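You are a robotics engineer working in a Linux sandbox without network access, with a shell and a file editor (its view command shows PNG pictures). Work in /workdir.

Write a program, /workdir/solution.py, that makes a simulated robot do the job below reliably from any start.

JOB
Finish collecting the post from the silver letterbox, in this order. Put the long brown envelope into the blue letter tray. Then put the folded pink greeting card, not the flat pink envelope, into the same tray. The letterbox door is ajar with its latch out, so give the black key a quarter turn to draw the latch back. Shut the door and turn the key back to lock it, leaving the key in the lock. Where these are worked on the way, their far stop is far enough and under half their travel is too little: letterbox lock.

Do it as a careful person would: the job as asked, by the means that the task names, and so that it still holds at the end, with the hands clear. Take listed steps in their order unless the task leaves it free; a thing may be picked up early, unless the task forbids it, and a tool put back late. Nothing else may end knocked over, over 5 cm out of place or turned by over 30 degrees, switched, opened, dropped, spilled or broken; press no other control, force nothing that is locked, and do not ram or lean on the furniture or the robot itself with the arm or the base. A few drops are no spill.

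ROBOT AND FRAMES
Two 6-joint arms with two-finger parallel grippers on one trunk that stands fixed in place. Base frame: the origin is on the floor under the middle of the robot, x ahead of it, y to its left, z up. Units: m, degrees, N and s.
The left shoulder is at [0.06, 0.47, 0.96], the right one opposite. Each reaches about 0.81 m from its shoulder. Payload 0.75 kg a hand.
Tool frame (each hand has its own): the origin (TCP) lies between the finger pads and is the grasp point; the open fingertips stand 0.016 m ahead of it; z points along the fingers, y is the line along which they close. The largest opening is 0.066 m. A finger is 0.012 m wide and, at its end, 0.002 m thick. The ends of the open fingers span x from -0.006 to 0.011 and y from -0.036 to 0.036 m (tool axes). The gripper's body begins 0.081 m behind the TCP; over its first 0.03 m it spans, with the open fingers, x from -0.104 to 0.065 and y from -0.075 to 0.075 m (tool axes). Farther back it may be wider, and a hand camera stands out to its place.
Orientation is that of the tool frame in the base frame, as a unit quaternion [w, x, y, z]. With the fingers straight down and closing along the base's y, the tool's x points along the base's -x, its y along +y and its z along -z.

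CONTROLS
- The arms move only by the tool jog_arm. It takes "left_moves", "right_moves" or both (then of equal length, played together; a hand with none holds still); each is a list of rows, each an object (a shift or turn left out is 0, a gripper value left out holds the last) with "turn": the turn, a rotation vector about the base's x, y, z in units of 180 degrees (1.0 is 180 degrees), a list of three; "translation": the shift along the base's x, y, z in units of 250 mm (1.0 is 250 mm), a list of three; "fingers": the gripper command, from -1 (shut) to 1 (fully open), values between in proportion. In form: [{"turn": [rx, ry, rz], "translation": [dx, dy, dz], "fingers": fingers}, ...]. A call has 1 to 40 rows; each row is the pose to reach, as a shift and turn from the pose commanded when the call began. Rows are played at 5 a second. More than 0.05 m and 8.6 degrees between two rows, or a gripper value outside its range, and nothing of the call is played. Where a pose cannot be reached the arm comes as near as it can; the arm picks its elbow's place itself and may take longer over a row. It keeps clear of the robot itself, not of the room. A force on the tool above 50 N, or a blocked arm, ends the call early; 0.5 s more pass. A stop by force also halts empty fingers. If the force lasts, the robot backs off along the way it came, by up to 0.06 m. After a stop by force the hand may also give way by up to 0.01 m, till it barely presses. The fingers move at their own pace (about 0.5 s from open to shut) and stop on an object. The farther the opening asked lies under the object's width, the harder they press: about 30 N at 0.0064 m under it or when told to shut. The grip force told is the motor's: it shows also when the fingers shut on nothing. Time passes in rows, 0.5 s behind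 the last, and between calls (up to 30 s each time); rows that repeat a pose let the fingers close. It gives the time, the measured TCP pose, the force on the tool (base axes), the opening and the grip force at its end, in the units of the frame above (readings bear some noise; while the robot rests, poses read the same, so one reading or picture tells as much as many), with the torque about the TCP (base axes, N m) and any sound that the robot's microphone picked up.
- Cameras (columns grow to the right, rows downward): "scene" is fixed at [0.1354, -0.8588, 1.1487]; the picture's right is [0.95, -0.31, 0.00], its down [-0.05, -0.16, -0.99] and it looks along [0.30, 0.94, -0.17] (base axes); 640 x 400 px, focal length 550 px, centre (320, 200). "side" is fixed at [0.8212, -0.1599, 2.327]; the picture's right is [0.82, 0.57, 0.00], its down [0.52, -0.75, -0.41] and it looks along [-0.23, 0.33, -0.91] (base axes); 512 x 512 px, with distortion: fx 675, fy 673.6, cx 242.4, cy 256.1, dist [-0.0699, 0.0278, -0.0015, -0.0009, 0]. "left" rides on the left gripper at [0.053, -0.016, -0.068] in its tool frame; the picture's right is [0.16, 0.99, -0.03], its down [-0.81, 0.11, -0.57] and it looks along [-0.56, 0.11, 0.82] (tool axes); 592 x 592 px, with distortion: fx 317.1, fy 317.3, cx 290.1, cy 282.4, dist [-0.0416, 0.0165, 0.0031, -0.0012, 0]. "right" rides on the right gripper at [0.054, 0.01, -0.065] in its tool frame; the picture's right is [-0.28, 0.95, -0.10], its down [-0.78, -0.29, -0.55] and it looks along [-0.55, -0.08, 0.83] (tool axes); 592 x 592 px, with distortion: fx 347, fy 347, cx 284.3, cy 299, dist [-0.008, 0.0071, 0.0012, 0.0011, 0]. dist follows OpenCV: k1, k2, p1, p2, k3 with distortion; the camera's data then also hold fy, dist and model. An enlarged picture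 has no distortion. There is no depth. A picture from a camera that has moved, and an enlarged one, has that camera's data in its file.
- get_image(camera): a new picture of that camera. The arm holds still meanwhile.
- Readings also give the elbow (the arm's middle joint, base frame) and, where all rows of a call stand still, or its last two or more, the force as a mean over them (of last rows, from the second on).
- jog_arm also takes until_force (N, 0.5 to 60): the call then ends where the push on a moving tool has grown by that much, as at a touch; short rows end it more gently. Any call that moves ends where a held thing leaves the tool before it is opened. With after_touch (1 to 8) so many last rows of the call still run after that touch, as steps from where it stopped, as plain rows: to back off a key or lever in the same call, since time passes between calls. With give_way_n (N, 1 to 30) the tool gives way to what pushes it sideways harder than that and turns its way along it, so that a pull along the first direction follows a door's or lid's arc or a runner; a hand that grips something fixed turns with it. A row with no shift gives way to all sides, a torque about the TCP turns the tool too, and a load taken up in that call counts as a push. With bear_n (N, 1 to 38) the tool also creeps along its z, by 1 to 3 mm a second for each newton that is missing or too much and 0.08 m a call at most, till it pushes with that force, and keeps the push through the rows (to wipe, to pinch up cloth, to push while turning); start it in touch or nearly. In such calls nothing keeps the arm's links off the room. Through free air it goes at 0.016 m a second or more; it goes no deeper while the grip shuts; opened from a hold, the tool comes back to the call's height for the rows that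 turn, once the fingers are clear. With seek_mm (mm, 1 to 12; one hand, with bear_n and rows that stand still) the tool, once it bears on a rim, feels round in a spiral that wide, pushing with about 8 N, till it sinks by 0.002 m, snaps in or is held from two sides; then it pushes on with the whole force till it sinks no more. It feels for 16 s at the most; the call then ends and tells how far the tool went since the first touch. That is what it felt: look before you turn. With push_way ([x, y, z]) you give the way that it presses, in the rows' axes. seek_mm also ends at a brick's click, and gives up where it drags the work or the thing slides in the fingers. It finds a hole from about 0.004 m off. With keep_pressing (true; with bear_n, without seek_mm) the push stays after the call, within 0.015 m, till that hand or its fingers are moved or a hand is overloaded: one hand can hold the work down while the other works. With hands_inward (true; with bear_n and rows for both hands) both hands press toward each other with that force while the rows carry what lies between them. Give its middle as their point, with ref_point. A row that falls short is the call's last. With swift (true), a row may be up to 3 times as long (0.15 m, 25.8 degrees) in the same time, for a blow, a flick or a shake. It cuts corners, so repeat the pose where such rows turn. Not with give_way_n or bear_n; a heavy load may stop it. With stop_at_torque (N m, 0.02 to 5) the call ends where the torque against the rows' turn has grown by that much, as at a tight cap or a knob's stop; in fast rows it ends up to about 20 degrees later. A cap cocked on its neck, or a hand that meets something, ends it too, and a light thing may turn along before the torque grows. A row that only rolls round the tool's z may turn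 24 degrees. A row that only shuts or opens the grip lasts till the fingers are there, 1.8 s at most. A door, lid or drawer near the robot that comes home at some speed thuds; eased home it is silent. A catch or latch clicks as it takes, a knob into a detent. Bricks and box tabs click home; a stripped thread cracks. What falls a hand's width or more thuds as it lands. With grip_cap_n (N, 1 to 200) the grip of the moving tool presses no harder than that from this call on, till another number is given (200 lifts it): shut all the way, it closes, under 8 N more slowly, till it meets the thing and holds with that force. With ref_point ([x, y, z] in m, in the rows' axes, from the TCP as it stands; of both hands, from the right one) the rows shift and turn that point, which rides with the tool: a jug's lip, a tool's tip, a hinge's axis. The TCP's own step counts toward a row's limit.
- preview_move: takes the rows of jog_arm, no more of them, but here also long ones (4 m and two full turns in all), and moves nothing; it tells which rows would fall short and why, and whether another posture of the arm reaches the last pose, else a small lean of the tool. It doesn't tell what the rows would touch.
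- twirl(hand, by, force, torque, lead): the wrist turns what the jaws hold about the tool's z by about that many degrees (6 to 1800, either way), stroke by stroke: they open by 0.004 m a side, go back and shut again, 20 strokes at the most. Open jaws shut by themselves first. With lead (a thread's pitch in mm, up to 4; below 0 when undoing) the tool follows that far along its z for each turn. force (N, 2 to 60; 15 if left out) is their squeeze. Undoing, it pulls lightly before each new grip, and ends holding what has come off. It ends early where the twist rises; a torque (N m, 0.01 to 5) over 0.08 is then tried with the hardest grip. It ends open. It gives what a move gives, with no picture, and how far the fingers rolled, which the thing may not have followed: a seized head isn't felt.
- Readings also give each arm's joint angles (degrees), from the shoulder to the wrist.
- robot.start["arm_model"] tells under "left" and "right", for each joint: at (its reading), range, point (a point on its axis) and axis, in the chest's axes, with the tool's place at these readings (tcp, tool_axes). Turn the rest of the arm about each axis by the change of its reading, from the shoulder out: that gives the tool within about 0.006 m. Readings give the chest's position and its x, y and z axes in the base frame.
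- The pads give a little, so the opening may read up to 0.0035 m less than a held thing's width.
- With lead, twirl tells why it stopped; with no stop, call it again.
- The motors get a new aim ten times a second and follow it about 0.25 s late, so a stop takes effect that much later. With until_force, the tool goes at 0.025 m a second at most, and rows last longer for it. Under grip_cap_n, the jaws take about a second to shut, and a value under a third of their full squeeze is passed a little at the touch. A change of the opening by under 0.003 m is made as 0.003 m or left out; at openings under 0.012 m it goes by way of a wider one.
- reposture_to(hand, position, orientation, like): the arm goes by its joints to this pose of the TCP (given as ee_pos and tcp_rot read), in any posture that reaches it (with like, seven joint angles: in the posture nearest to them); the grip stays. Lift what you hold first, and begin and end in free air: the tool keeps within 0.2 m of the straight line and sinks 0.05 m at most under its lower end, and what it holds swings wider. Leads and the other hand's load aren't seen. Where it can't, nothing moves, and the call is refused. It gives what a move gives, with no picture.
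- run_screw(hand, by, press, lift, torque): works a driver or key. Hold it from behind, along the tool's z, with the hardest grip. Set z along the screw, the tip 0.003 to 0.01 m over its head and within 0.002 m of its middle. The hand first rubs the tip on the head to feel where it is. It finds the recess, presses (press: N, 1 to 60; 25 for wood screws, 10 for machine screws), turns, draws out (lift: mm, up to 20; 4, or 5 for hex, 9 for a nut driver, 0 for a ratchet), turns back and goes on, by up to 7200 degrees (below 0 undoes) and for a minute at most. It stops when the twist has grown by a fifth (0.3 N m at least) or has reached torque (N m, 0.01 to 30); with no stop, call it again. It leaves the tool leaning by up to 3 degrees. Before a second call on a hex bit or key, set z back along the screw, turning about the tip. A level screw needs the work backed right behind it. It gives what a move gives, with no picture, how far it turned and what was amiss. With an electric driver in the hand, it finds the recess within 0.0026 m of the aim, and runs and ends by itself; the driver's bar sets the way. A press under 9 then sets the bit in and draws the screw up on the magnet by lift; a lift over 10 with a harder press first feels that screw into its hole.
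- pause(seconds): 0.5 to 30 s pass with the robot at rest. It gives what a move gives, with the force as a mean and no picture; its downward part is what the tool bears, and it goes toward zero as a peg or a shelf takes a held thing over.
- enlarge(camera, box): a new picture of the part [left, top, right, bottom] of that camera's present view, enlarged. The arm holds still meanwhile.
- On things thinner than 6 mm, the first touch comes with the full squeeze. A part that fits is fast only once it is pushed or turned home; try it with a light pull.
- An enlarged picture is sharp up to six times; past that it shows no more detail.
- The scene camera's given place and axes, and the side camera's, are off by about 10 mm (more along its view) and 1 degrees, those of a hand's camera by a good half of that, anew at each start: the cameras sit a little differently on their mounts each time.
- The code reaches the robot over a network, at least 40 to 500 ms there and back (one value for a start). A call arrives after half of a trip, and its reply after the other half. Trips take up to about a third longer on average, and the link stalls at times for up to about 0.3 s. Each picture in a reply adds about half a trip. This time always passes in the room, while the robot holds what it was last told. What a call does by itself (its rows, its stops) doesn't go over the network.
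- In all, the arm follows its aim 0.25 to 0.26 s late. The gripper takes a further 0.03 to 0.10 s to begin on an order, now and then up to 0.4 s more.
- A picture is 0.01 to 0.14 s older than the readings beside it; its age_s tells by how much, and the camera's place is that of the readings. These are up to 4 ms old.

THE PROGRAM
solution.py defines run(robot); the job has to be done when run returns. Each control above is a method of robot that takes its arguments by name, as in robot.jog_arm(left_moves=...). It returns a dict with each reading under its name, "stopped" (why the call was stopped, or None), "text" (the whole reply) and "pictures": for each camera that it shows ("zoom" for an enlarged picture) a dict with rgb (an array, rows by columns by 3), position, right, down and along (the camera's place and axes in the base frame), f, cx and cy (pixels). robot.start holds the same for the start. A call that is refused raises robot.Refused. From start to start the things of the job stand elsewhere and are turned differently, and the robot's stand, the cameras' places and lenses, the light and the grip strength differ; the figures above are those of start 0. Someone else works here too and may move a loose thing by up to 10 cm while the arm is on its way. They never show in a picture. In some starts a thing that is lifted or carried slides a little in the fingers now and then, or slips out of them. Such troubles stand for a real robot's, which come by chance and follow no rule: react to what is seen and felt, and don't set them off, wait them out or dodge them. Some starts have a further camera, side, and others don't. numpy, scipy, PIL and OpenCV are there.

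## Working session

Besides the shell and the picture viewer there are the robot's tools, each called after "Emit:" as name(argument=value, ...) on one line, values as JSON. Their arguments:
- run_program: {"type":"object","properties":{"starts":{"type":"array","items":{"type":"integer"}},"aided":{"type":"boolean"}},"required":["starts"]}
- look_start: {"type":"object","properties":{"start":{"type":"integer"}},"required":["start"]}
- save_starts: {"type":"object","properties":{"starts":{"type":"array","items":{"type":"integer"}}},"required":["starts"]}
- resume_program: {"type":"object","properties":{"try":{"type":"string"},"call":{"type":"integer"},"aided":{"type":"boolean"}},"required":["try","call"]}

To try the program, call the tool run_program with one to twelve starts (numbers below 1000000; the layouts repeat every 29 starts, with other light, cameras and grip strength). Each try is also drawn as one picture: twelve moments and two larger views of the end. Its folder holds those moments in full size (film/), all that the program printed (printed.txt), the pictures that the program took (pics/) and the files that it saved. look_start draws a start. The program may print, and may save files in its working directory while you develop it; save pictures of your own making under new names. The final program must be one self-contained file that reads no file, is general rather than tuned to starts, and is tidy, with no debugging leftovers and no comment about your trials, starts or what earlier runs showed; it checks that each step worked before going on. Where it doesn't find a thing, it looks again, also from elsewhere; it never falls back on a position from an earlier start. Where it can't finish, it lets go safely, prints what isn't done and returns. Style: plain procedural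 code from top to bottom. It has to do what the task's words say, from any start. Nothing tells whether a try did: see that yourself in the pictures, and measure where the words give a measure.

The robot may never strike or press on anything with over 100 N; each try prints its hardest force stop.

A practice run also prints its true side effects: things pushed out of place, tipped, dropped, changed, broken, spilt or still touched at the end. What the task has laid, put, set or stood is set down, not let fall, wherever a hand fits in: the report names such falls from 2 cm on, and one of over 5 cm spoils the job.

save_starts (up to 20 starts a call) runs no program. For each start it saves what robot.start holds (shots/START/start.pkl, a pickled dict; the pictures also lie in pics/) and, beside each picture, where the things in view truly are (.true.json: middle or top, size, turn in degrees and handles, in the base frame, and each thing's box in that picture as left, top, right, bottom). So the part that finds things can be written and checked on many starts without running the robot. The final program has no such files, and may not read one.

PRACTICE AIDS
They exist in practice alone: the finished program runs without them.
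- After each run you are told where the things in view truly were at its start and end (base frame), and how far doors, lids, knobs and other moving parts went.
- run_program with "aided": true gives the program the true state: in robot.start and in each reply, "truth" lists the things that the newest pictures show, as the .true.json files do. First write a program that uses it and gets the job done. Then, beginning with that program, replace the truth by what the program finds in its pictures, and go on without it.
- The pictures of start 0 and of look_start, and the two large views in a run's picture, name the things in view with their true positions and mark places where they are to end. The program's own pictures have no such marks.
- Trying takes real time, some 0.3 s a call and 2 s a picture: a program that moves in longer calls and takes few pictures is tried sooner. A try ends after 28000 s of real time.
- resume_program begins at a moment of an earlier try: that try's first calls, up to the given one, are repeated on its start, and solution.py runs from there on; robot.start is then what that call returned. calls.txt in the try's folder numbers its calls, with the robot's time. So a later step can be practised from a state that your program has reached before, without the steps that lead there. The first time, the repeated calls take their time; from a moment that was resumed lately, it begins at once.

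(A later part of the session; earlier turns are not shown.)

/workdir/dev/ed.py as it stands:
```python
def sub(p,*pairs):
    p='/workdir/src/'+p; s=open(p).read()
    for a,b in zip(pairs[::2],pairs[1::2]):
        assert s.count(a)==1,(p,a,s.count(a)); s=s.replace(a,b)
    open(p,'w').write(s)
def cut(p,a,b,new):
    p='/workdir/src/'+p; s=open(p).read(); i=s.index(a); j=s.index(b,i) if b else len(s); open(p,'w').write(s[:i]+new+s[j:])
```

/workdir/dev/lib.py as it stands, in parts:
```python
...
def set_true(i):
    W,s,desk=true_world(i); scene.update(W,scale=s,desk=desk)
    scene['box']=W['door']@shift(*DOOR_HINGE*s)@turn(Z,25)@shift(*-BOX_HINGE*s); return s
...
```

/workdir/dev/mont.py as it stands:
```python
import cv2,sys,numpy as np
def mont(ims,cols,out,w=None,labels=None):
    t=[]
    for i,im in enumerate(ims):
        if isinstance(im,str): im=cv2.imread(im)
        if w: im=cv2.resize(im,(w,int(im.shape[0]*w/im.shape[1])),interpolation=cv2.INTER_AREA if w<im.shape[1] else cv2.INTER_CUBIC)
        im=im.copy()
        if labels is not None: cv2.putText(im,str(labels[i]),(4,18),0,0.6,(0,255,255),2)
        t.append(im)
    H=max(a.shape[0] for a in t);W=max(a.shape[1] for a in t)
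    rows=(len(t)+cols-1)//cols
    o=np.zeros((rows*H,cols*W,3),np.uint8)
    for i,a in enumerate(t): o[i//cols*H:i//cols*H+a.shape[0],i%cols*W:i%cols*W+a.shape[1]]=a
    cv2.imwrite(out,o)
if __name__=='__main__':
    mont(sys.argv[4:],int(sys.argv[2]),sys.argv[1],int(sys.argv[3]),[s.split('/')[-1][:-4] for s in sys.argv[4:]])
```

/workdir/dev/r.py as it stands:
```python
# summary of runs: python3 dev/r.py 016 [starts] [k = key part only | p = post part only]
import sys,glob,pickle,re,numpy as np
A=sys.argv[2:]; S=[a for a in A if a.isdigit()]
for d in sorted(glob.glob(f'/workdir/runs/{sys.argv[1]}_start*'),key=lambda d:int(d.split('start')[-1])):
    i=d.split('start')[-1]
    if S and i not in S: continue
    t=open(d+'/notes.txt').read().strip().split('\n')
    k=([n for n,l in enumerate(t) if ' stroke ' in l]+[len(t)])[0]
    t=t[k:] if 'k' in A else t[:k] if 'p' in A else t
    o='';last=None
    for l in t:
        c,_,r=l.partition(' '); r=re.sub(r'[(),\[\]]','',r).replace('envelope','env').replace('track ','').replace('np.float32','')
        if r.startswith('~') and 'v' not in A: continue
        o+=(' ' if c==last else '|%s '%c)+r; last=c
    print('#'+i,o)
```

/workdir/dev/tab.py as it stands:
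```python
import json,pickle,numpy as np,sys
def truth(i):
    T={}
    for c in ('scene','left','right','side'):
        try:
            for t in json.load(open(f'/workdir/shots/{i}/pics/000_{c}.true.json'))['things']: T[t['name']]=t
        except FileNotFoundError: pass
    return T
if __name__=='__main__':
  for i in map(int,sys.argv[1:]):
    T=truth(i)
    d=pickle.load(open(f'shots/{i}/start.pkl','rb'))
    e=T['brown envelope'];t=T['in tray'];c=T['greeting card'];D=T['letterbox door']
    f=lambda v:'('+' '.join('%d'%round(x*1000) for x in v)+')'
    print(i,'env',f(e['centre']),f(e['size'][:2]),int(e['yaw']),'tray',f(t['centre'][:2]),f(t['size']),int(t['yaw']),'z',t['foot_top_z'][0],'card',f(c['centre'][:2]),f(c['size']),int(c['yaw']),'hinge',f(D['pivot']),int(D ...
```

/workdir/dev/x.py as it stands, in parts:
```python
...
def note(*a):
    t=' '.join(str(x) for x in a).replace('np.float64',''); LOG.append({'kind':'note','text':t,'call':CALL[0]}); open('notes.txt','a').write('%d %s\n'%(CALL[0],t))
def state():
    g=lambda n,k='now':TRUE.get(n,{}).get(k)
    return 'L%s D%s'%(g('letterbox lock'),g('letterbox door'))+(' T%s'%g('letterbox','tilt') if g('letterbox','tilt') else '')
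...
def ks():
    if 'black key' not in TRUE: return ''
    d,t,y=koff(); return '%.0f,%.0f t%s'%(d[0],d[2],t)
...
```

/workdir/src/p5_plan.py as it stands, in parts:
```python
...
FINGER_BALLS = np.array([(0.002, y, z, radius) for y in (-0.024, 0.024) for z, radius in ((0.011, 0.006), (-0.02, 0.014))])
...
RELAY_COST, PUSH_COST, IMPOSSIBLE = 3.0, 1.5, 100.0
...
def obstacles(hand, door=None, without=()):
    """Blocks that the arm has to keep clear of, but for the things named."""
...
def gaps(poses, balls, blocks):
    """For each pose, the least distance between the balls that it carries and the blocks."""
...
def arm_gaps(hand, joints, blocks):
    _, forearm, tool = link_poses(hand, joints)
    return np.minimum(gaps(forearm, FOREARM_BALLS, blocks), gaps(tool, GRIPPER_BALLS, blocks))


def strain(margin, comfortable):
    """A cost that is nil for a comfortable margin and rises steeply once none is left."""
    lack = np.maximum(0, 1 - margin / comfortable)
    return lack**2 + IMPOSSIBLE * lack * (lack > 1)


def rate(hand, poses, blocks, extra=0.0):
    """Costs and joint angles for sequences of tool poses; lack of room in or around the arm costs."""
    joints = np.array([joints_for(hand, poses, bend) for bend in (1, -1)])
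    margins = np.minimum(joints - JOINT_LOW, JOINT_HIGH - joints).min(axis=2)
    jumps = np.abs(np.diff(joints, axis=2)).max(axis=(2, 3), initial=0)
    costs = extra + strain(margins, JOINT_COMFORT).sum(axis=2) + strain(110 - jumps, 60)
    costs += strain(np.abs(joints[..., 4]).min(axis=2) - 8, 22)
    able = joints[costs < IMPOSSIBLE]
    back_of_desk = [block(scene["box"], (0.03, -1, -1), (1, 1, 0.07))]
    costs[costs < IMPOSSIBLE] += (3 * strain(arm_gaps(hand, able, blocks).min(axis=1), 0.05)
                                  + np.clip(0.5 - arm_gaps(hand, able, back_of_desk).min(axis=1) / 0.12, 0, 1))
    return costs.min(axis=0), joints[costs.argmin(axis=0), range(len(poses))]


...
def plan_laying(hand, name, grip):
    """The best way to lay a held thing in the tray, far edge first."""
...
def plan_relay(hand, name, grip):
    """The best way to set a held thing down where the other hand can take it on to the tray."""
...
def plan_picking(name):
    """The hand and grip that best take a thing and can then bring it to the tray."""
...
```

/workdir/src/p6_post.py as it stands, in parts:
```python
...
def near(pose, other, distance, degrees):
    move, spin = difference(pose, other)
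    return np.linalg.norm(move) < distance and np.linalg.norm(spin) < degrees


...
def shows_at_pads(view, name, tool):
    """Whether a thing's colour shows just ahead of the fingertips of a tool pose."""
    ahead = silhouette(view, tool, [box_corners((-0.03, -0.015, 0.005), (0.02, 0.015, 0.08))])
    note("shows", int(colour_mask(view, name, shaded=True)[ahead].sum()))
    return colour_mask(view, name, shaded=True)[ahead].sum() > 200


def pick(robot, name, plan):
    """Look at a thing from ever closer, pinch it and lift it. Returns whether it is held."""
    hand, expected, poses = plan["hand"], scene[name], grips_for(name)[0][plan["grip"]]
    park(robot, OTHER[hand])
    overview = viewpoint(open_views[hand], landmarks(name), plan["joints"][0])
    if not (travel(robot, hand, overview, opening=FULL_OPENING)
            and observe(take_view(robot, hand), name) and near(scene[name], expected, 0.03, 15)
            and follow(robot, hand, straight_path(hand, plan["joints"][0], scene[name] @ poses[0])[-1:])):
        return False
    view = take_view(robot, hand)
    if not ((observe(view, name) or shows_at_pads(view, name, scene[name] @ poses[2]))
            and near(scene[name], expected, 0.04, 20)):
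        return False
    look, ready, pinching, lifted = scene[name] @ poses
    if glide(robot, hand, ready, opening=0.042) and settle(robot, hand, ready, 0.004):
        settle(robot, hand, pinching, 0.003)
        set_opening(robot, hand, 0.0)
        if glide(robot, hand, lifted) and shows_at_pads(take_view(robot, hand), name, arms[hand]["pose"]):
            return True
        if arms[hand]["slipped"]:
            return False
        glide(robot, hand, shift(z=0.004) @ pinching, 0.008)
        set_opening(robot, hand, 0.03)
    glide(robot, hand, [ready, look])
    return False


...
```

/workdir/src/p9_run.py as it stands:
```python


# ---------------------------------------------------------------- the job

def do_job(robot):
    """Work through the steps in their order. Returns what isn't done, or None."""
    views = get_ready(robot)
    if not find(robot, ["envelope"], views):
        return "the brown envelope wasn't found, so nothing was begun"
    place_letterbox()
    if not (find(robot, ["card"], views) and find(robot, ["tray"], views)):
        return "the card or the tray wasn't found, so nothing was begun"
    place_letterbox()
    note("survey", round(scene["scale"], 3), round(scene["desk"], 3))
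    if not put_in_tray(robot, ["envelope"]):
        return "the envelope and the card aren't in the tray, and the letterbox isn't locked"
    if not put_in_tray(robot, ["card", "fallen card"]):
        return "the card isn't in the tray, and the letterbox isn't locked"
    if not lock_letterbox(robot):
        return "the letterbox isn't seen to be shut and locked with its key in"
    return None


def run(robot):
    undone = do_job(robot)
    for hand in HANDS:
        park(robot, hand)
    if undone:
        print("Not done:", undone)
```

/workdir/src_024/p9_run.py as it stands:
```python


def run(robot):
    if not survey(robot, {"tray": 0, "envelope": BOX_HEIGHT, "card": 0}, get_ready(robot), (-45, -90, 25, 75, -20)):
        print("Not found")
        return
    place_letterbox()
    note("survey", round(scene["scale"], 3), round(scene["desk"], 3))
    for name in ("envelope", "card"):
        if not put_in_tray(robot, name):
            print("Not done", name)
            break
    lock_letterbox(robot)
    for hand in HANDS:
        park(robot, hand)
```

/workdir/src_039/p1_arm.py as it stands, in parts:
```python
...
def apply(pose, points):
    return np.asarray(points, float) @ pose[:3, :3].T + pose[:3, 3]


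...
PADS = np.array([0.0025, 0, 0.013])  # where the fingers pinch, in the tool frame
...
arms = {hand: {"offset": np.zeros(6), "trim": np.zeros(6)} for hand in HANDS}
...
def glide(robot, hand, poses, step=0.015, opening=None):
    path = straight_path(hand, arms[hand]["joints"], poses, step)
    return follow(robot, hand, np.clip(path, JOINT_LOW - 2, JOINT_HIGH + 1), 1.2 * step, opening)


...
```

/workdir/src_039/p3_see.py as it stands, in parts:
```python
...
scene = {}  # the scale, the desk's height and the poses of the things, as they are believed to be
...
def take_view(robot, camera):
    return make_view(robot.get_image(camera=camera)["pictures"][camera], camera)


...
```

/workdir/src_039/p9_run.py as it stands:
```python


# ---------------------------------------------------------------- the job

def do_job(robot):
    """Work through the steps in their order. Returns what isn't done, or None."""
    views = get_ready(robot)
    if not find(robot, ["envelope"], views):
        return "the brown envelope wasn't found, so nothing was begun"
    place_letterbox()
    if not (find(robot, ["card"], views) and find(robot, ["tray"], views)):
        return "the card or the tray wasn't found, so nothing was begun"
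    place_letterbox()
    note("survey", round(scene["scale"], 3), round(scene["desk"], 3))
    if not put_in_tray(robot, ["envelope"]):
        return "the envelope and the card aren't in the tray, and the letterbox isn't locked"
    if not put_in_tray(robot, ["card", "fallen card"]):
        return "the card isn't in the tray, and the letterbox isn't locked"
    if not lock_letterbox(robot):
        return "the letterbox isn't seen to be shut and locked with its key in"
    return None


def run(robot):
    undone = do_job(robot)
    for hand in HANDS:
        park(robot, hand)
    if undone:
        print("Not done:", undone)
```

Emit:
run_program(starts=[119,122,127,144,205,206], aided=true)

```text
start 119: the program ran to its end; ended at 83 s after 36 calls; force stops 0; side effects: none; picture: runs/040_start119/film.png
truly, at the start (base frame, m): brown envelope middle [0.361, 0.642, 1.054], turned -41.0 degrees; in tray middle [0.08, 0.86, 0.785], turned 129.0 degrees; greeting card middle [0.459, 0.184, 0.828], turned -38.0 degrees; letterbox lock middle [0.353, 0.496, 0.899], turned to 0.0 degrees (shut 0.0, open 90.0); letterbox door middle [0.318, 0.556, 0.894], turned to 25.0 degrees (shut 0.0, open 112.0); black key middle [0.335, 0.496, 0.899], turned 24.0 degrees; letterbox middle [0.378, 0.614, 0.902], turned -41.0 degrees
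truly, at the end (base frame, m): brown envelope middle [0.109, 0.87, 0.756], turned 22.0 degrees; in tray middle [0.08, 0.86, 0.785], turned 129.0 degrees; greeting card middle [0.459, 0.184, 0.828], turned -38.0 degrees; letterbox lock middle [0.353, 0.496, 0.899], turned to 0.0 degrees (shut 0.0, open 90.0); letterbox door middle [0.318, 0.556, 0.894], turned to 25.0 degrees (shut 0.0, open 112.0)
truly, parts that move: letterbox lock turns from 0 (shut) to 90 (open) degrees: 0 at the start, 0 to 0 on the way, 0 at the end; letterbox door turns from 0 (shut) to 112 (open) degrees: 25 at the start, 25 to 25 on the way, 25 at the end

start 122: the program ran to its end; ended at 79 s after 35 calls; force stops 0; side effects: brown envelope was let fall 4 cm into its place; picture: runs/040_start122/film.png
truly, at the start (base frame, m): brown envelope middle [0.506, -0.494, 0.988], turned -141.0 degrees; in tray middle [0.652, -0.117, 0.734], turned 48.0 degrees; greeting card middle [0.263, -0.233, 0.775], turned -168.0 degrees; letterbox lock middle [0.372, -0.462, 0.842], turned to 0.0 degrees (shut 0.0, open 90.0); letterbox door middle [0.433, -0.439, 0.837], turned to 25.0 degrees (shut 0.0, open 112.0); black key middle [0.376, -0.445, 0.842], turned -76.0 degrees; letterbox middle [0.477, -0.505, 0.845], turned -141.0 degrees
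truly, at the end (base frame, m): brown envelope middle [0.667, -0.148, 0.707], turned -36.0 degrees; in tray middle [0.649, -0.11, 0.734], turned 47.0 degrees; greeting card middle [0.263, -0.233, 0.775], turned -168.0 degrees; letterbox door middle [0.433, -0.439, 0.837], turned to 25.0 degrees (shut 0.0, open 112.0); black key middle [0.376, -0.445, 0.842], turned -76.0 degrees
truly, parts that move: letterbox lock turns from 0 (shut) to 90 (open) degrees: 0 at the start, 0 to 0 on the way, 0 at the end; letterbox door turns from 0 (shut) to 112 (open) degrees: 25 at the start, 25 to 25 on the way, 25 at the end

start 127: the program ran to its end; ended at 80 s after 34 calls; force stops 0; side effects: none; picture: runs/040_start127/film.png
truly, at the start (base frame, m): brown envelope middle [0.451, 0.504, 0.971], turned -46.0 degrees; in tray middle [0.126, 0.671, 0.722], turned 59.0 degrees; greeting card middle [0.302, 0.224, 0.762], turned -99.0 degrees; letterbox lock middle [0.429, 0.371, 0.828], turned to 0.0 degrees (shut 0.0, open 90.0); letterbox door middle [0.402, 0.429, 0.823], turned to 25.0 degrees (shut 0.0, open 112.0); black key middle [0.413, 0.373, 0.828], turned 19.0 degrees; letterbox middle [0.463, 0.478, 0.831], turned -46.0 degrees
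truly, at the end (base frame, m): brown envelope middle [0.161, 0.684, 0.695], turned -32.0 degrees; in tray middle [0.126, 0.671, 0.722], turned 59.0 degrees; greeting card middle [0.302, 0.224, 0.762], turned -99.0 degrees; letterbox lock middle [0.429, 0.371, 0.828], turned to 0.0 degrees (shut 0.0, open 90.0); letterbox door middle [0.402, 0.429, 0.823], turned to 25.0 degrees (shut 0.0, open 112.0)
truly, parts that move: letterbox lock turns from 0 (shut) to 90 (open) degrees: 0 at the start, 0 to 0 on the way, 0 at the end; letterbox door turns from 0 (shut) to 112 (open) degrees: 25 at the start, 25 to 25 on the way, 25 at the end

start 144: the program ran to its end; ended at 112 s after 51 calls; force stops 0; side effects: none; picture: runs/040_start144/film.png
truly, at the start (base frame, m): brown envelope middle [0.621, -0.247, 1.051], turned -135.0 degrees; in tray middle [0.657, 0.212, 0.779], turned -4.0 degrees; greeting card middle [0.336, -0.13, 0.823], turned -110.0 degrees; letterbox lock middle [0.474, -0.228, 0.894], turned to 0.0 degrees (shut 0.0, open 90.0); letterbox door middle [0.537, -0.197, 0.889], turned to 25.0 degrees (shut 0.0, open 112.0); black key middle [0.476, -0.209, 0.894], turned -70.0 degrees; letterbox middle [0.59, -0.263, 0.898], turned -135.0 degrees
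truly, at the end (base frame, m): brown envelope middle [0.669, 0.23, 0.749], turned 56.0 degrees; in tray middle [0.657, 0.212, 0.779], turned -4.0 degrees; greeting card middle [0.336, -0.13, 0.823], turned -110.0 degrees; letterbox lock middle [0.474, -0.228, 0.894], turned to 0.0 degrees (shut 0.0, open 90.0); letterbox door middle [0.537, -0.197, 0.889], turned to 25.0 degrees (shut 0.0, open 112.0)
truly, parts that move: letterbox lock turns from 0 (shut) to 90 (open) degrees: 0 at the start, 0 to 0 on the way, 0 at the end; letterbox door turns from 0 (shut) to 112 (open) degrees: 25 at the start, 25 to 25 on the way, 25 at the end

start 205: the program ran to its end; ended at 64 s after 34 calls; force stops 0; side effects: none; picture: runs/040_start205/film.png
truly, at the start (base frame, m): brown envelope middle [0.435, 0.487, 0.975], turned -48.0 degrees; in tray middle [0.148, 0.662, 0.725], turned 143.0 degrees; greeting card middle [0.309, 0.054, 0.765], turned -91.0 degrees; letterbox lock middle [0.408, 0.354, 0.831], turned to 0.0 degrees (shut 0.0, open 90.0); letterbox door middle [0.383, 0.413, 0.826], turned to 25.0 degrees (shut 0.0, open 112.0); black key middle [0.391, 0.357, 0.831], turned 17.0 degrees; letterbox middle [0.446, 0.459, 0.834], turned -48.0 degrees
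truly, at the end (base frame, m): brown envelope middle [0.152, 0.614, 0.698], turned -130.0 degrees; in tray middle [0.15, 0.665, 0.725], turned 143.0 degrees; greeting card middle [0.309, 0.054, 0.765], turned -91.0 degrees; letterbox lock middle [0.408, 0.354, 0.831], turned to 0.0 degrees (shut 0.0, open 90.0); letterbox door middle [0.383, 0.413, 0.826], turned to 25.0 degrees (shut 0.0, open 112.0)
truly, parts that move: letterbox lock turns from 0 (shut) to 90 (open) degrees: 0 at the start, 0 to 0 on the way, 0 at the end; letterbox door turns from 0 (shut) to 112 (open) degrees: 25 at the start, 25 to 25 on the way, 25 at the end

start 206: the program ran to its end; ended at 62 s after 32 calls; force stops 0; side effects: none; picture: runs/040_start206/film.png
truly, at the start (base frame, m): brown envelope middle [0.361, 0.642, 1.054], turned -41.0 degrees; in tray middle [0.08, 0.86, 0.785], turned 129.0 degrees; greeting card middle [0.458, 0.184, 0.828], turned -38.0 degrees; letterbox lock middle [0.353, 0.496, 0.899], turned to 0.0 degrees (shut 0.0, open 90.0); letterbox door middle [0.318, 0.556, 0.894], turned to 25.0 degrees (shut 0.0, open 112.0); black key middle [0.335, 0.496, 0.899], turned 24.0 degrees; letterbox middle [0.378, 0.614, 0.902], turned -41.0 degrees
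truly, at the end (base frame, m): brown envelope middle [0.104, 0.867, 0.756], turned 22.0 degrees; in tray middle [0.08, 0.86, 0.785], turned 129.0 degrees; greeting card middle [0.458, 0.184, 0.828], turned -38.0 degrees; letterbox lock middle [0.353, 0.496, 0.899], turned to 0.0 degrees (shut 0.0, open 90.0); letterbox door middle [0.318, 0.556, 0.894], turned to 25.0 degrees (shut 0.0, open 112.0); letterbox middle [0.378, 0.614, 0.902], turned -41.0 degrees
truly, parts that move: letterbox lock turns from 0 (shut) to 90 (open) degrees: 0 at the start, 0 to 0 on the way, 0 at the end; letterbox door turns from 0 (shut) to 112 (open) degrees: 25 at the start, 25 to 25 on the way, 25 at the end
```

```bash
cd /workdir && sed -i 's/L\[k-1:k+3\]/L[k-1:k+2]/; s/>0.005 and/>0.003 and/; s/len(L)-4/len(L)-2/' dev/a35.py; python3 dev/a35.py 040; grep -h sink runs/040*/notes.txt | tr '\n' ' '
```

```text
040 119 desk err 0  | w0 pad 73 p65 c4 [3. 4.] | w7 pad 49 p65 c4 [3. 4.] | w40 pad 49 p65 c4 [3. 4.]
040 122 desk err 3  | w0 pad 78 p13 c10 [-9. 30.] | w39 pad 85 p12 c4 [3. 4.] | w40 pad 260 p10 c4 [3. 4.]
040 127 desk err -1  | w0 pad 69 p65 c8 [-4. 20.] | w7 pad 45 p66 c4 [4. 4.] | w40 pad 45 p66 c4 [4. 4.]
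040 144 desk err 5  | w0 pad 311 p5 c314 [307. 322.] | w30 pad 310 p5 c306 [303. 309.] | w30 pad 366 p32 c306 [303. 309.]
040 144 desk err -1  | w0 pad 75 p54 c7 [ 0. 13.] | w7 pad 57 p54 c7 [-1. 14.] | w40 pad 57 p55 c4 [4. 5.]
040 205 desk err 2  | w0 pad 60 p51 c8 [ 1. 14.] | w6 pad 20 p51 c4 [3. 4.] | w39 pad 21 p51 c4 [3. 4.]
040 206 desk err 3  | w0 pad 76 p65 c7 [-4. 18.] | w7 pad 52 p65 c5 [ 0. 10.] | w40 pad 52 p65 c4 [3. 4.]
31 sink 3 31 sink 0 29 sink 3 46 sink 2 29 sink 7 27 sink 3 
```

```bash
cd /workdir
cat dev/a17.py; python3 dev/r.py 040 122
```

```text
from lib import *
for i in range(29):
    s=set_true(i); out=[]
    for n in ('envelope','card'):
        t0=time.time()
        p=plan_picking(n); l=plan_laying(p['hand'],n,p['grip']); o='%5.1f lay %5.1f %s%2d'%(p['cost'],l['cost'],p['hand'][0],p['grip']); t1=time.time()
        if l['cost']>RELAY_COST:
            r=plan_relay(p['hand'],n,p['grip']); o+=' relay %.1f %s %s'%(r['cost'],(r['place'][:2,3]*1000).round(),((inverse(scene['box'])@r['place'])[:2,3]*1000).round())
        out.append(o+' %.0fs |'%(t1-t0)); scene.pop(n)
    print('%2d'%i,*out)
#122 |5 mount 1.0|10 mount 1.0|12 group 'e' 'ri' 0.99 'e' 'si' 0.99 'e' 'le' 0.88 'e' 'ri' 0.93 'e' 'sc' 0.83 chi1 chi2 chi3 chi1 group 'c' 'sc' 0.91 'c' 'ri' 0.85 'c' 'si' 0.81 'c' 'ri' 0.78 chi1 chi3 chi2 chi3 group 't' 'le' 0.98 't' 'ri' 0.97 't' 'sc' 0.93 't' 'si' 0.87 't' 'le' 0.73 't' 'ri' 0.68 chi3 chi5 chi4 pick env right 26 4.1|14 env 0.99 0.99 1 -2 -3 0 1 0 chi1|16 env 0.99 0.72 1 0 -2 0 0 0 chi0|21 shows 5889 lay 3.4|24 tray None look tray None|27 tray 0.95 0.89 4 -4 2 0 0 -1 chi3 lay 3.4|30 tray None look tray None|31 sink 0|35 tray 0.99 0.99 -7 2 4 -1 -1 -2 chi14 in tray 0.23 1.0
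```

View /workdir/runs/040_start122/film.png

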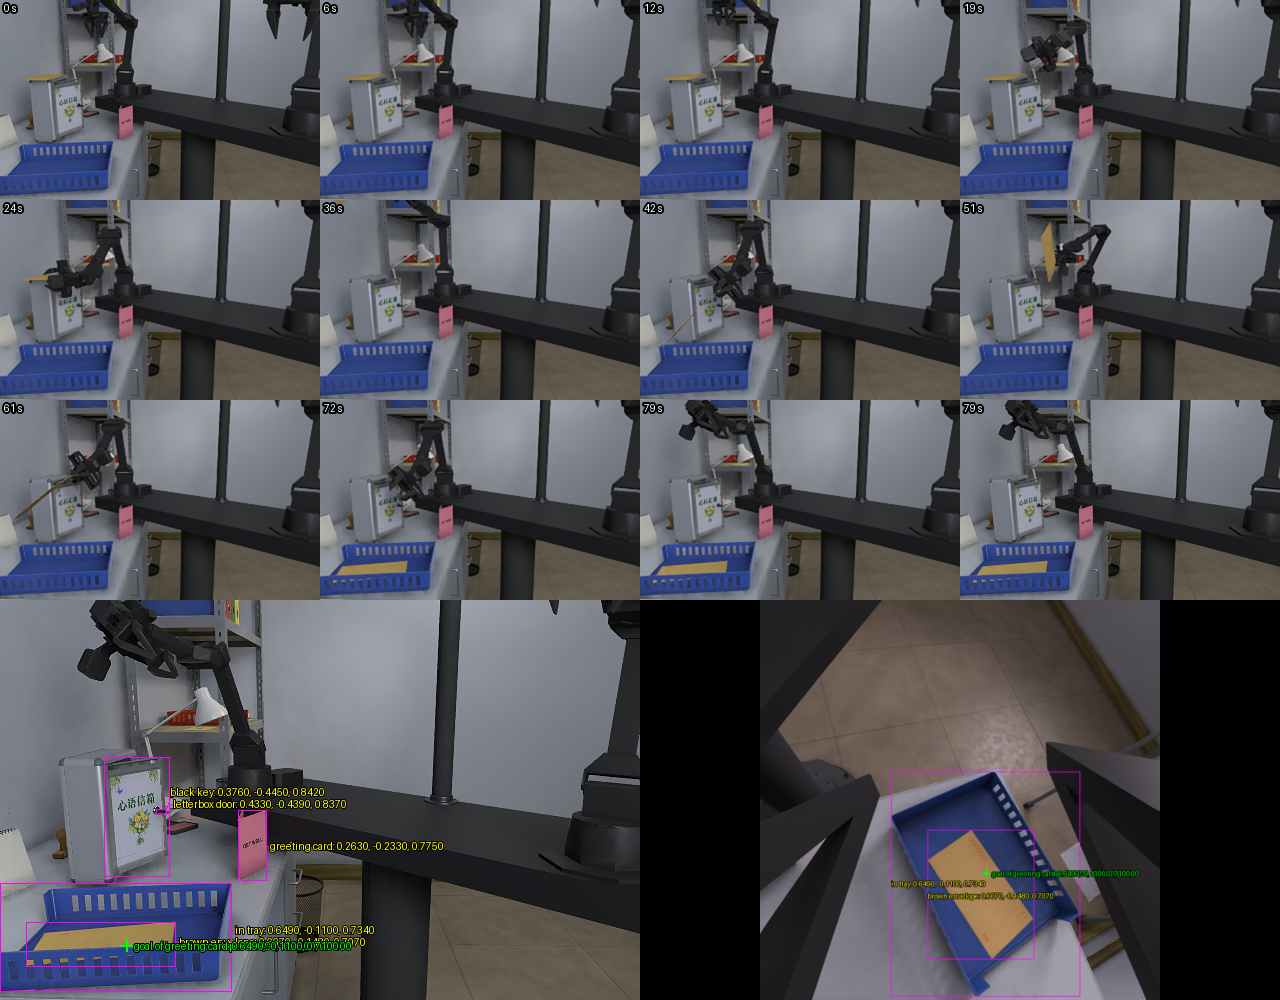

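```bash
cd /workdir && cat > dev/a17.py <<'E'
from lib import *
from multiprocessing import Pool
def one(i):
    scene.clear(); s=set_true(i); out=[]
    for n in ('envelope','card'):
        p=plan_picking(n); l=plan_laying(p['hand'],n,p['grip']); o='%4.1f %s%2d'%(p['cost'],p['hand'][0],p['grip'])
        r=plan_relay(p['hand'],n,p['grip']) if l['cost']>RELAY_COST+1 else l
        if r['cost']<l['cost']-1: o+=' relay %.1f (%.0f)'%(r['cost'],l['cost'])
        else:
            t=l['poses'][2]; o+=' lay %.1f h%.0f p%.0f f%.0f a%.0f'%(l['cost'],1000*(apply(t,PADS)[2]-scene['desk']),np.degrees(-np.arcsin(t[2,2])),1000*gaps(t,FINGER_BALLS,obstacles(p['hand'],without=(n,))),1000*arm_gaps(p['hand'],l['joints'][2],obstacles(p['hand'],without=(n,))))
        out.append('%-34s|'%o); scene.pop(n)
    return '%2d '%i+' '.join(out)
if __name__=='__main__':
    print('\n'.join(Pool(2).map(one,list(map(int,sys.argv[1:])) or range(29))))
E
OMP_NUM_THREADS=1 python3 dev/a17.py
```

```text
 0  1.8 l19 lay 1.3 h67 p65 f47 a45  |  1.0 l36 lay 0.9 h61 p59 f37 a42  |
 1  2.9 l22 lay 1.2 h72 p42 f51 a27  |  3.1 r 6 relay 3.1 (215)          |
 2  3.0 l16 lay 2.5 h58 p53 f32 a47  |  1.0 l31 lay 1.0 h61 p53 f37 a29  |
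 3  1.0 l18 lay 0.5 h72 p65 f52 a50  |  0.2 l30 lay 0.1 h66 p53 f41 a49  |
 4  0.7 l19 lay 0.4 h68 p65 f48 a45  |  3.0 r31 relay 3.0 (249)          |
 5  0.7 l18 lay 0.3 h58 p50 f32 a58  |  3.0 r31 relay 3.0 (258)          |
 6  4.1 r26 lay 3.4 h68 p14 f5 a2    |  0.6 r 6 lay 0.6 h62 p53 f38 a39  |
 7  0.6 l19 lay 0.2 h56 p50 f30 a38  |  0.9 l 0 lay 0.0 h58 p36 f34 a52  |
 8  0.8 l21 lay 0.6 h65 p54 f46 a36  |  3.0 r 6 relay 3.0 (263)          |
 9  0.6 l19 lay 0.2 h56 p50 f30 a38  |  3.0 r 7 relay 3.0 (269)          |
10  2.0 l19 lay 1.6 h56 p50 f30 a38  |  0.6 l37 lay 0.5 h58 p59 f35 a40  |
11  1.5 l18 lay 1.1 h67 p65 f47 a47  |  0.5 l13 lay 0.4 h61 p59 f37 a40  |
12  0.5 l19 lay 0.2 h56 p50 f30 a38  |  3.2 r31 relay 3.1 (270)          |
13  0.5 l19 lay 0.2 h58 p50 f32 a37  |  3.0 r30 relay 3.0 (250)          |
14  0.4 l18 lay 0.1 h58 p50 f32 a43  |  0.5 l 0 lay 0.0 h61 p36 f37 a50  |
15  1.0 l19 lay 0.6 h65 p65 f46 a44  |  3.2 r 6 relay 3.2 (270)          |
16  2.6 l17 lay 2.0 h58 p53 f32 a60  |  0.7 l31 lay 0.7 h60 p53 f37 a41  |
17  0.5 l20 lay 0.4 h63 p44 f36 a37  |  1.5 l 4 lay 0.0 h67 p36 f42 a47  |
18  0.6 l20 lay 0.5 h72 p54 f52 a39  |  0.6 l19 lay 0.1 h66 p49 f42 a45  |
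19  0.6 l19 lay 0.2 h58 p50 f32 a37  |  2.0 l44 lay 0.4 h61 p49 f37 a49  |
20  3.2 l18 lay 2.7 h68 p65 f48 a53  |  1.4 l 6 lay 1.4 h62 p53 f38 a44  |
21  1.4 l21 lay 1.2 h64 p54 f45 a34  |  3.0 r 7 relay 3.0 (268)          |
22  2.8 r24 lay 2.2 h63 p24 f36 a24  |  0.1 r30 lay 0.1 h67 p53 f43 a51  |
23  0.7 l20 lay 0.5 h74 p54 f54 a45  |  0.6 l42 lay 0.0 h68 p49 f44 a61  |
24  0.8 l21 lay 0.6 h65 p54 f46 a36  |  3.1 r 6 relay 3.1 (264)          |
25  1.2 l19 lay 0.5 h56 p50 f30 a38  |  3.0 r31 relay 3.0 (270)          |
26  1.1 l20 lay 0.6 h57 p44 f31 a33  |  3.7 r37 lay 3.0 h65 p45 f37 a18  |
27  2.6 l16 lay 2.0 h57 p53 f31 a43  |  1.4 l 7 lay 1.4 h60 p53 f36 a28  |
28 17.2 r32 relay 12.3 (363)         |  2.5 l 4 lay 0.0 h67 p36 f42 a47  |
```

```bash
cd /workdir && cat dev/a24.py; python3 - <<'E'
import sys; sys.path.insert(0,'dev')
from ed import *
sub('p5_plan.py','''    costs[costs < IMPOSSIBLE] += (3 * strain(arm_gaps(hand, able, blocks).min(axis=1), 0.05)
''','''    room = arm_gaps(hand, able, blocks).min(axis=1)
    costs[costs < IMPOSSIBLE] += (3 * strain(room, 0.05) + 6 * strain(room, 0.018)
''')
E
OMP_NUM_THREADS=1 python3 dev/a17.py 6 22 26 28 1 2
```

```text
from lib import *
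for i in range(29):
    if i in (0,1,17,18,22,23,25,26,24,13,6): continue
    s=set_true(i); scene.pop('card'); scene.pop('envelope'); d=scene['door']; o=[]; t0=time.time()
    for a,sw,t,g in ((0,12,0,144),(12,0,0,144),(12,15,90,-54),(25,2,90,-54),(25,2,20,-54)):
        p=plan_stroke(swung(d,a),sw,t,g); o.append('%5.1f %s %4d %-12s|'%(min(p['cost'],999),p['hand'][0],p['reach'],' '.join(map(str,np.ravel(p['lean'])))))
    print('%2d'%i,*o)
print(time.time()-t0)
 6  5.4 r24 lay 3.9 h68 p28 f19 a10  |  0.6 r 6 lay 0.6 h62 p53 f38 a39  |
22  2.8 r24 lay 2.2 h63 p24 f36 a24  |  0.1 r30 lay 0.1 h67 p53 f43 a51  |
26  1.1 l20 lay 0.6 h57 p44 f31 a33  |  3.7 r37 lay 3.0 h65 p45 f37 a18  |
28 20.0 r32 relay 12.3 (363)         |  2.5 l 4 lay 0.0 h67 p36 f42 a47  |
 1  2.9 l22 lay 1.2 h72 p42 f51 a27  |  3.1 r 6 relay 3.1 (215)          |
 2  3.0 l16 lay 2.5 h58 p53 f32 a47  |  1.0 l31 lay 1.0 h61 p53 f37 a29  |
```

```bash
cd /workdir && python3 - <<'E'
import sys; sys.path.insert(0,'dev')
from ed import *
sub('p6_post.py','''        if glide(robot, hand, lifted) and shows_at_pads(take_view(robot, hand), name, arms[hand]["pose"]):
            return True
        if arms[hand]["slipped"]:
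            return False
''','''        glide(robot, hand, lifted)
        if arms[hand]["slipped"]:
            return False
        if near(arms[hand]["pose"], lifted, 0.045, 20) and shows_at_pads(take_view(robot, hand), name, arms[hand]["pose"]):
            return True
''')
sub('p9_run.py','''    if undone:
''','''    note("END", undone, state(), ks())
    if undone:
''')
E
sh dev/b.sh
```

```text
(no output)
```

Emit:
run_program(starts=[290,291,292,294,295,296,297,298,299,302], aided=true)

```text
start 290: the program ran to its end; ended at 264 s after 106 calls; force stops 0; side effects: none; picture: runs/041_start290/film.png
truly, at the start (base frame, m): brown envelope middle [0.563, 0.387, 0.968], turned -44.0 degrees; in tray middle [0.408, 0.649, 0.718], turned 127.0 degrees; greeting card middle [0.486, 0.051, 0.758], turned 110.0 degrees; letterbox lock middle [0.546, 0.252, 0.824], turned to 0.0 degrees (shut 0.0, open 90.0); letterbox door middle [0.517, 0.31, 0.819], turned to 25.0 degrees (shut 0.0, open 112.0); black key middle [0.529, 0.254, 0.824], turned 21.0 degrees; letterbox middle [0.577, 0.36, 0.827], turned -44.0 degrees
truly, at the end (base frame, m): brown envelope middle [0.438, 0.667, 0.691], turned 37.0 degrees; in tray middle [0.408, 0.649, 0.718], turned 127.0 degrees; greeting card middle [0.434, 0.661, 0.718], turned -66.0 degrees; letterbox lock middle [0.601, 0.293, 0.824], turned to 0.0 degrees (shut 0.0, open 90.0); letterbox door middle [0.55, 0.332, 0.819], turned to 0.0 degrees (shut 0.0, open 112.0)
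truly, parts that move: letterbox lock turns from 0 (shut) to 90 (open) degrees: 0 at the start, 0 to 90 on the way, 0 at the end; letterbox door turns from 0 (shut) to 112 (open) degrees: 25 at the start, -0 to 25 on the way, 0 at the end

start 291: the program ran to its end; ended at 380 s after 153 calls; force stops 0; side effects: none; picture: runs/041_start291/film.png
truly, at the start (base frame, m): brown envelope middle [0.663, -0.139, 1.042], turned -96.0 degrees; in tray middle [0.472, 0.233, 0.773], turned 60.0 degrees; greeting card middle [0.384, -0.302, 0.817], turned -12.0 degrees; letterbox lock middle [0.538, -0.216, 0.887], turned to 0.0 degrees (shut 0.0, open 90.0); letterbox door middle [0.567, -0.153, 0.882], turned to 25.0 degrees (shut 0.0, open 112.0); black key middle [0.528, -0.2, 0.887], turned -31.0 degrees
truly, at the end (base frame, m): brown envelope middle [0.479, 0.248, 0.744], turned -171.0 degrees; in tray middle [0.503, 0.232, 0.773], turned 58.0 degrees; greeting card middle [0.571, 0.231, 0.774], turned 127.0 degrees; letterbox lock middle [0.623, -0.236, 0.887], turned to 0.6 degrees (shut 0.0, open 90.0); letterbox door middle [0.62, -0.166, 0.882], turned to 0.1 degrees (shut 0.0, open 112.0)
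truly, parts that move: letterbox lock turns from 0 (shut) to 90 (open) degrees: 0 at the start, 0 to 90 on the way, 0.6 at the end; letterbox door turns from 0 (shut) to 112 (open) degrees: 25 at the start, -0 to 25 on the way, 0.1 at the end

start 292: the program ran to its end; ended at 288 s after 115 calls; force stops 0; side effects: none; picture: runs/041_start292/film.png
truly, at the start (base frame, m): brown envelope middle [0.435, 0.487, 0.975], turned -48.0 degrees; in tray middle [0.148, 0.662, 0.725], turned 143.0 degrees; greeting card middle [0.309, 0.054, 0.765], turned -90.0 degrees; letterbox lock middle [0.408, 0.354, 0.831], turned to 0.0 degrees (shut 0.0, open 90.0); letterbox door middle [0.383, 0.413, 0.826], turned to 25.0 degrees (shut 0.0, open 112.0); black key middle [0.391, 0.357, 0.831], turned 17.0 degrees; letterbox middle [0.446, 0.459, 0.834], turned -48.0 degrees
truly, at the end (base frame, m): brown envelope middle [0.169, 0.633, 0.698], turned -128.0 degrees; in tray middle [0.149, 0.663, 0.725], turned 143.0 degrees; greeting card middle [0.216, 0.709, 0.725], turned -114.0 degrees; letterbox lock middle [0.465, 0.39, 0.831], turned to 0.0 degrees (shut 0.0, open 90.0); letterbox door middle [0.416, 0.432, 0.826], turned to 0.1 degrees (shut 0.0, open 112.0); letterbox middle [0.447, 0.462, 0.834], turned -47.0 degrees; black key middle [0.448, 0.385, 0.831], turned 43.0 degrees
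truly, parts that move: letterbox lock turns from 0 (shut) to 90 (open) degrees: 0 at the start, 0 to 90 on the way, 0 at the end; letterbox door turns from 0 (shut) to 112 (open) degrees: 25 at the start, -0 to 25 on the way, 0.1 at the end

start 294: the program ran to its end; ended at 583 s after 285 calls; force stops 0; side effects: none; picture: runs/041_start294/film.png
truly, at the start (base frame, m): brown envelope middle [0.651, 0.073, 0.984], turned -88.0 degrees; in tray middle [0.555, 0.415, 0.731], turned 137.0 degrees; greeting card middle [0.47, -0.213, 0.772], turned 74.0 degrees; letterbox lock middle [0.544, -0.013, 0.838], turned to 0.0 degrees (shut 0.0, open 90.0); letterbox door middle [0.563, 0.05, 0.833], turned to 25.0 degrees (shut 0.0, open 112.0); black key middle [0.533, 0.001, 0.838], turned -23.0 degrees
truly, at the end (base frame, m): brown envelope middle [0.575, 0.433, 0.704], turned 46.0 degrees; in tray middle [0.555, 0.415, 0.731], turned 137.0 degrees; greeting card middle [0.591, 0.405, 0.731], turned -150.0 degrees; letterbox lock middle [0.63, 0.026, 0.837], turned to 12.7 degrees (shut 0.0, open 90.0); letterbox door middle [0.617, 0.09, 0.833], turned to 0.1 degrees (shut 0.0, open 112.0)
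truly, parts that move: letterbox lock turns from 0 (shut) to 90 (open) degrees: 0 at the start, 0 to 90 on the way, 12.7 at the end; letterbox door turns from 0 (shut) to 112 (open) degrees: 25 at the start, -0 to 25.6 on the way, 0.1 at the end

start 295: the program ran to its end; ended at 577 s after 257 calls; force stops 0; side effects: none; picture: runs/041_start295/film.png
truly, at the start (base frame, m): brown envelope middle [0.66, 0.052, 0.965], turned -87.0 degrees; in tray middle [0.394, 0.347, 0.715], turned -154.0 degrees; greeting card middle [0.488, -0.205, 0.755], turned 130.0 degrees; letterbox lock middle [0.556, -0.035, 0.821], turned to 0.0 degrees (shut 0.0, open 90.0); letterbox door middle [0.574, 0.027, 0.816], turned to 25.0 degrees (shut 0.0, open 112.0); black key middle [0.545, -0.022, 0.821], turned -22.0 degrees
truly, at the end (base frame, m): brown envelope middle [0.399, 0.337, 0.688], turned -85.0 degrees; in tray middle [0.394, 0.347, 0.715], turned -154.0 degrees; greeting card middle [0.394, 0.281, 0.716], turned -4.0 degrees; letterbox lock middle [0.609, -0.01, 0.821], turned to 0.0 degrees (shut 0.0, open 90.0); letterbox door middle [0.567, 0.039, 0.816], turned to 0.2 degrees (shut 0.0, open 112.0)
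truly, parts that move: letterbox lock turns from 0 (shut) to 90 (open) degrees: 0 at the start, 0 to 90 on the way, 0 at the end; letterbox door turns from 0 (shut) to 112 (open) degrees: 25 at the start, -0 to 25 on the way, 0.2 at the end; cabinet door turns from 0 (shut) to 115 (open) degrees: 0 at the start, 0 to 0 on the way, 0 at the end

start 296: the program ran to its end; ended at 272 s after 120 calls; force stops 0; side effects: letterbox tipped; letterbox was pushed out of place; brown envelope was let fall 3 cm into its place; picture: runs/041_start296/film.png
truly, at the start (base frame, m): brown envelope middle [0.506, -0.494, 0.988], turned -141.0 degrees; in tray middle [0.652, -0.117, 0.734], turned 48.0 degrees; greeting card middle [0.263, -0.233, 0.775], turned -167.0 degrees; letterbox lock middle [0.372, -0.462, 0.842], turned to 0.0 degrees (shut 0.0, open 90.0); letterbox door middle [0.433, -0.439, 0.837], turned to 25.0 degrees (shut 0.0, open 112.0); black key middle [0.376, -0.445, 0.842], turned -76.0 degrees; letterbox middle [0.477, -0.505, 0.845], turned -141.0 degrees
truly, at the end (base frame, m): brown envelope middle [0.683, -0.115, 0.707], turned -37.0 degrees; in tray middle [0.656, -0.076, 0.734], turned 52.0 degrees; greeting card middle [0.67, -0.079, 0.735], turned 91.0 degrees; letterbox lock middle [0.622, -0.463, 0.788], turned to 15.0 degrees (shut 0.0, open 90.0); letterbox door middle [0.612, -0.399, 0.795], turned to -0.0 degrees (shut 0.0, open 112.0)
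truly, parts that move: letterbox lock turns from 0 (shut) to 90 (open) degrees: 0 at the start, 0 to 90 on the way, 15 at the end; letterbox door turns from 0 (shut) to 112 (open) degrees: 25 at the start, -0 to 25 on the way, -0 at the end; cabinet door turns from 0 (shut) to 115 (open) degrees: 0 at the start, 0 to 0 on the way, 0 at the end
Not done: the letterbox isn't seen to be shut and locked with its key in

start 297: the program ran to its end; ended at 271 s after 124 calls; force stops 0; side effects: none; picture: runs/041_start297/film.png
truly, at the start (base frame, m): brown envelope middle [0.617, 0.094, 0.929], turned -85.0 degrees; in tray middle [0.424, 0.383, 0.69], turned -68.0 degrees; greeting card middle [0.399, -0.038, 0.728], turned -110.0 degrees; letterbox lock middle [0.521, 0.008, 0.792], turned to 0.0 degrees (shut 0.0, open 90.0); letterbox door middle [0.536, 0.068, 0.787], turned to 25.0 degrees (shut 0.0, open 112.0); black key middle [0.51, 0.019, 0.791], turned -20.0 degrees; letterbox middle [0.611, 0.068, 0.795], turned -85.0 degrees
truly, at the end (base frame, m): brown envelope middle [0.431, 0.388, 0.664], turned 24.0 degrees; in tray middle [0.424, 0.383, 0.69], turned -68.0 degrees; greeting card middle [0.493, 0.392, 0.691], turned 92.0 degrees; letterbox lock middle [0.592, 0.002, 0.792], turned to 0.0 degrees (shut 0.0, open 90.0); letterbox door middle [0.581, 0.063, 0.787], turned to 0.0 degrees (shut 0.0, open 112.0)
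truly, parts that move: letterbox lock turns from 0 (shut) to 90 (open) degrees: 0 at the start, 0 to 90 on the way, 0 at the end; letterbox door turns from 0 (shut) to 112 (open) degrees: 25 at the start, -0 to 25 on the way, 0 at the end

start 298: the program ran to its end; ended at 328 s after 150 calls; force stops 0; side effects: none; picture: runs/041_start298/film.png
truly, at the start (base frame, m): brown envelope middle [0.627, 0.026, 0.953], turned -89.0 degrees; in tray middle [0.432, 0.325, 0.71], turned 92.0 degrees; greeting card middle [0.384, -0.348, 0.749], turned -126.0 degrees; letterbox lock middle [0.523, -0.055, 0.813], turned to 0.0 degrees (shut 0.0, open 90.0); letterbox door middle [0.542, 0.005, 0.808], turned to 25.0 degrees (shut 0.0, open 112.0); black key middle [0.512, -0.042, 0.813], turned -24.0 degrees; letterbox middle [0.618, -0.001, 0.816], turned -89.0 degrees
truly, at the end (base frame, m): brown envelope middle [0.476, 0.318, 0.684], turned -2.0 degrees; in tray middle [0.432, 0.325, 0.71], turned 92.0 degrees; greeting card middle [0.507, 0.3, 0.711], turned 72.0 degrees; letterbox lock middle [0.602, -0.068, 0.813], turned to 0.0 degrees (shut 0.0, open 90.0); letterbox door middle [0.592, -0.006, 0.808], turned to 0.2 degrees (shut 0.0, open 112.0)
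truly, parts that move: letterbox lock turns from 0 (shut) to 90 (open) degrees: 0 at the start, 0 to 90 on the way, 0 at the end; letterbox door turns from 0 (shut) to 112 (open) degrees: 25 at the start, -0 to 25 on the way, 0.2 at the end; cabinet door turns from 0 (shut) to 115 (open) degrees: 0 at the start, 0 to 0 on the way, 0 at the end; letter scale tare button slides from 0 (shut) to 2 (open) mm: -0 at the start, -0 to -0 on the way, -0 at the end

start 299: the program ran to its end; ended at 252 s after 124 calls; force stops 0; side effects: none; picture: runs/041_start299/film.png
truly, at the start (base frame, m): brown envelope middle [0.626, 0.03, 0.943], turned -90.0 degrees; in tray middle [0.419, 0.305, 0.701], turned -82.0 degrees; greeting card middle [0.412, -0.146, 0.74], turned -32.0 degrees; letterbox lock middle [0.521, -0.048, 0.804], turned to 0.0 degrees (shut 0.0, open 90.0); letterbox door middle [0.542, 0.011, 0.799], turned to 25.0 degrees (shut 0.0, open 112.0); black key middle [0.511, -0.035, 0.803], turned -25.0 degrees; letterbox middle [0.617, 0.004, 0.806], turned -90.0 degrees
truly, at the end (base frame, m): brown envelope middle [0.427, 0.308, 0.675], turned 9.0 degrees; in tray middle [0.419, 0.305, 0.701], turned -82.0 degrees; greeting card middle [0.486, 0.297, 0.701], turned 94.0 degrees; letterbox lock middle [0.59, -0.06, 0.804], turned to 0.0 degrees (shut 0.0, open 90.0); letterbox door middle [0.58, 0.001, 0.799], turned to 0.0 degrees (shut 0.0, open 112.0)
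truly, parts that move: letterbox lock turns from 0 (shut) to 90 (open) degrees: 0 at the start, 0 to 90 on the way, 0 at the end; letterbox door turns from 0 (shut) to 112 (open) degrees: 25 at the start, -0 to 25 on the way, 0 at the end

start 302: the program ran to its end; ended at 422 s after 146 calls; force stops 0; side effects: none; picture: runs/041_start302/film.png
truly, at the start (base frame, m): brown envelope middle [0.62, 0.007, 0.933], turned -96.0 degrees; in tray middle [0.55, 0.315, 0.693], turned -94.0 degrees; greeting card middle [0.499, -0.248, 0.732], turned 95.0 degrees; letterbox lock middle [0.509, -0.059, 0.795], turned to 0.0 degrees (shut 0.0, open 90.0); letterbox door middle [0.535, -0.003, 0.79], turned to 25.0 degrees (shut 0.0, open 112.0); black key middle [0.5, -0.045, 0.795], turned -31.0 degrees; letterbox middle [0.609, -0.018, 0.798], turned -96.0 degrees
truly, at the end (base frame, m): brown envelope middle [0.595, 0.307, 0.667], turned -1.0 degrees; in tray middle [0.55, 0.315, 0.693], turned -94.0 degrees; greeting card middle [0.571, 0.301, 0.694], turned 72.0 degrees; letterbox lock middle [0.543, -0.062, 0.788], turned to 90.0 degrees (shut 0.0, open 90.0); letterbox door middle [0.554, -0.009, 0.79], turned to 11.8 degrees (shut 0.0, open 112.0)
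truly, parts that move: letterbox lock turns from 0 (shut) to 90 (open) degrees: 0 at the start, 0 to 90 on the way, 90 at the end; letterbox door turns from 0 (shut) to 112 (open) degrees: 25 at the start, 11.8 to 25 on the way, 11.8 at the end; letter scale tare button slides from 0 (shut) to 2 (open) mm: -0 at the start, -0 to -0 on the way, -0 at the end
Not done: the letterbox isn't seen to be shut and locked with its key in
```

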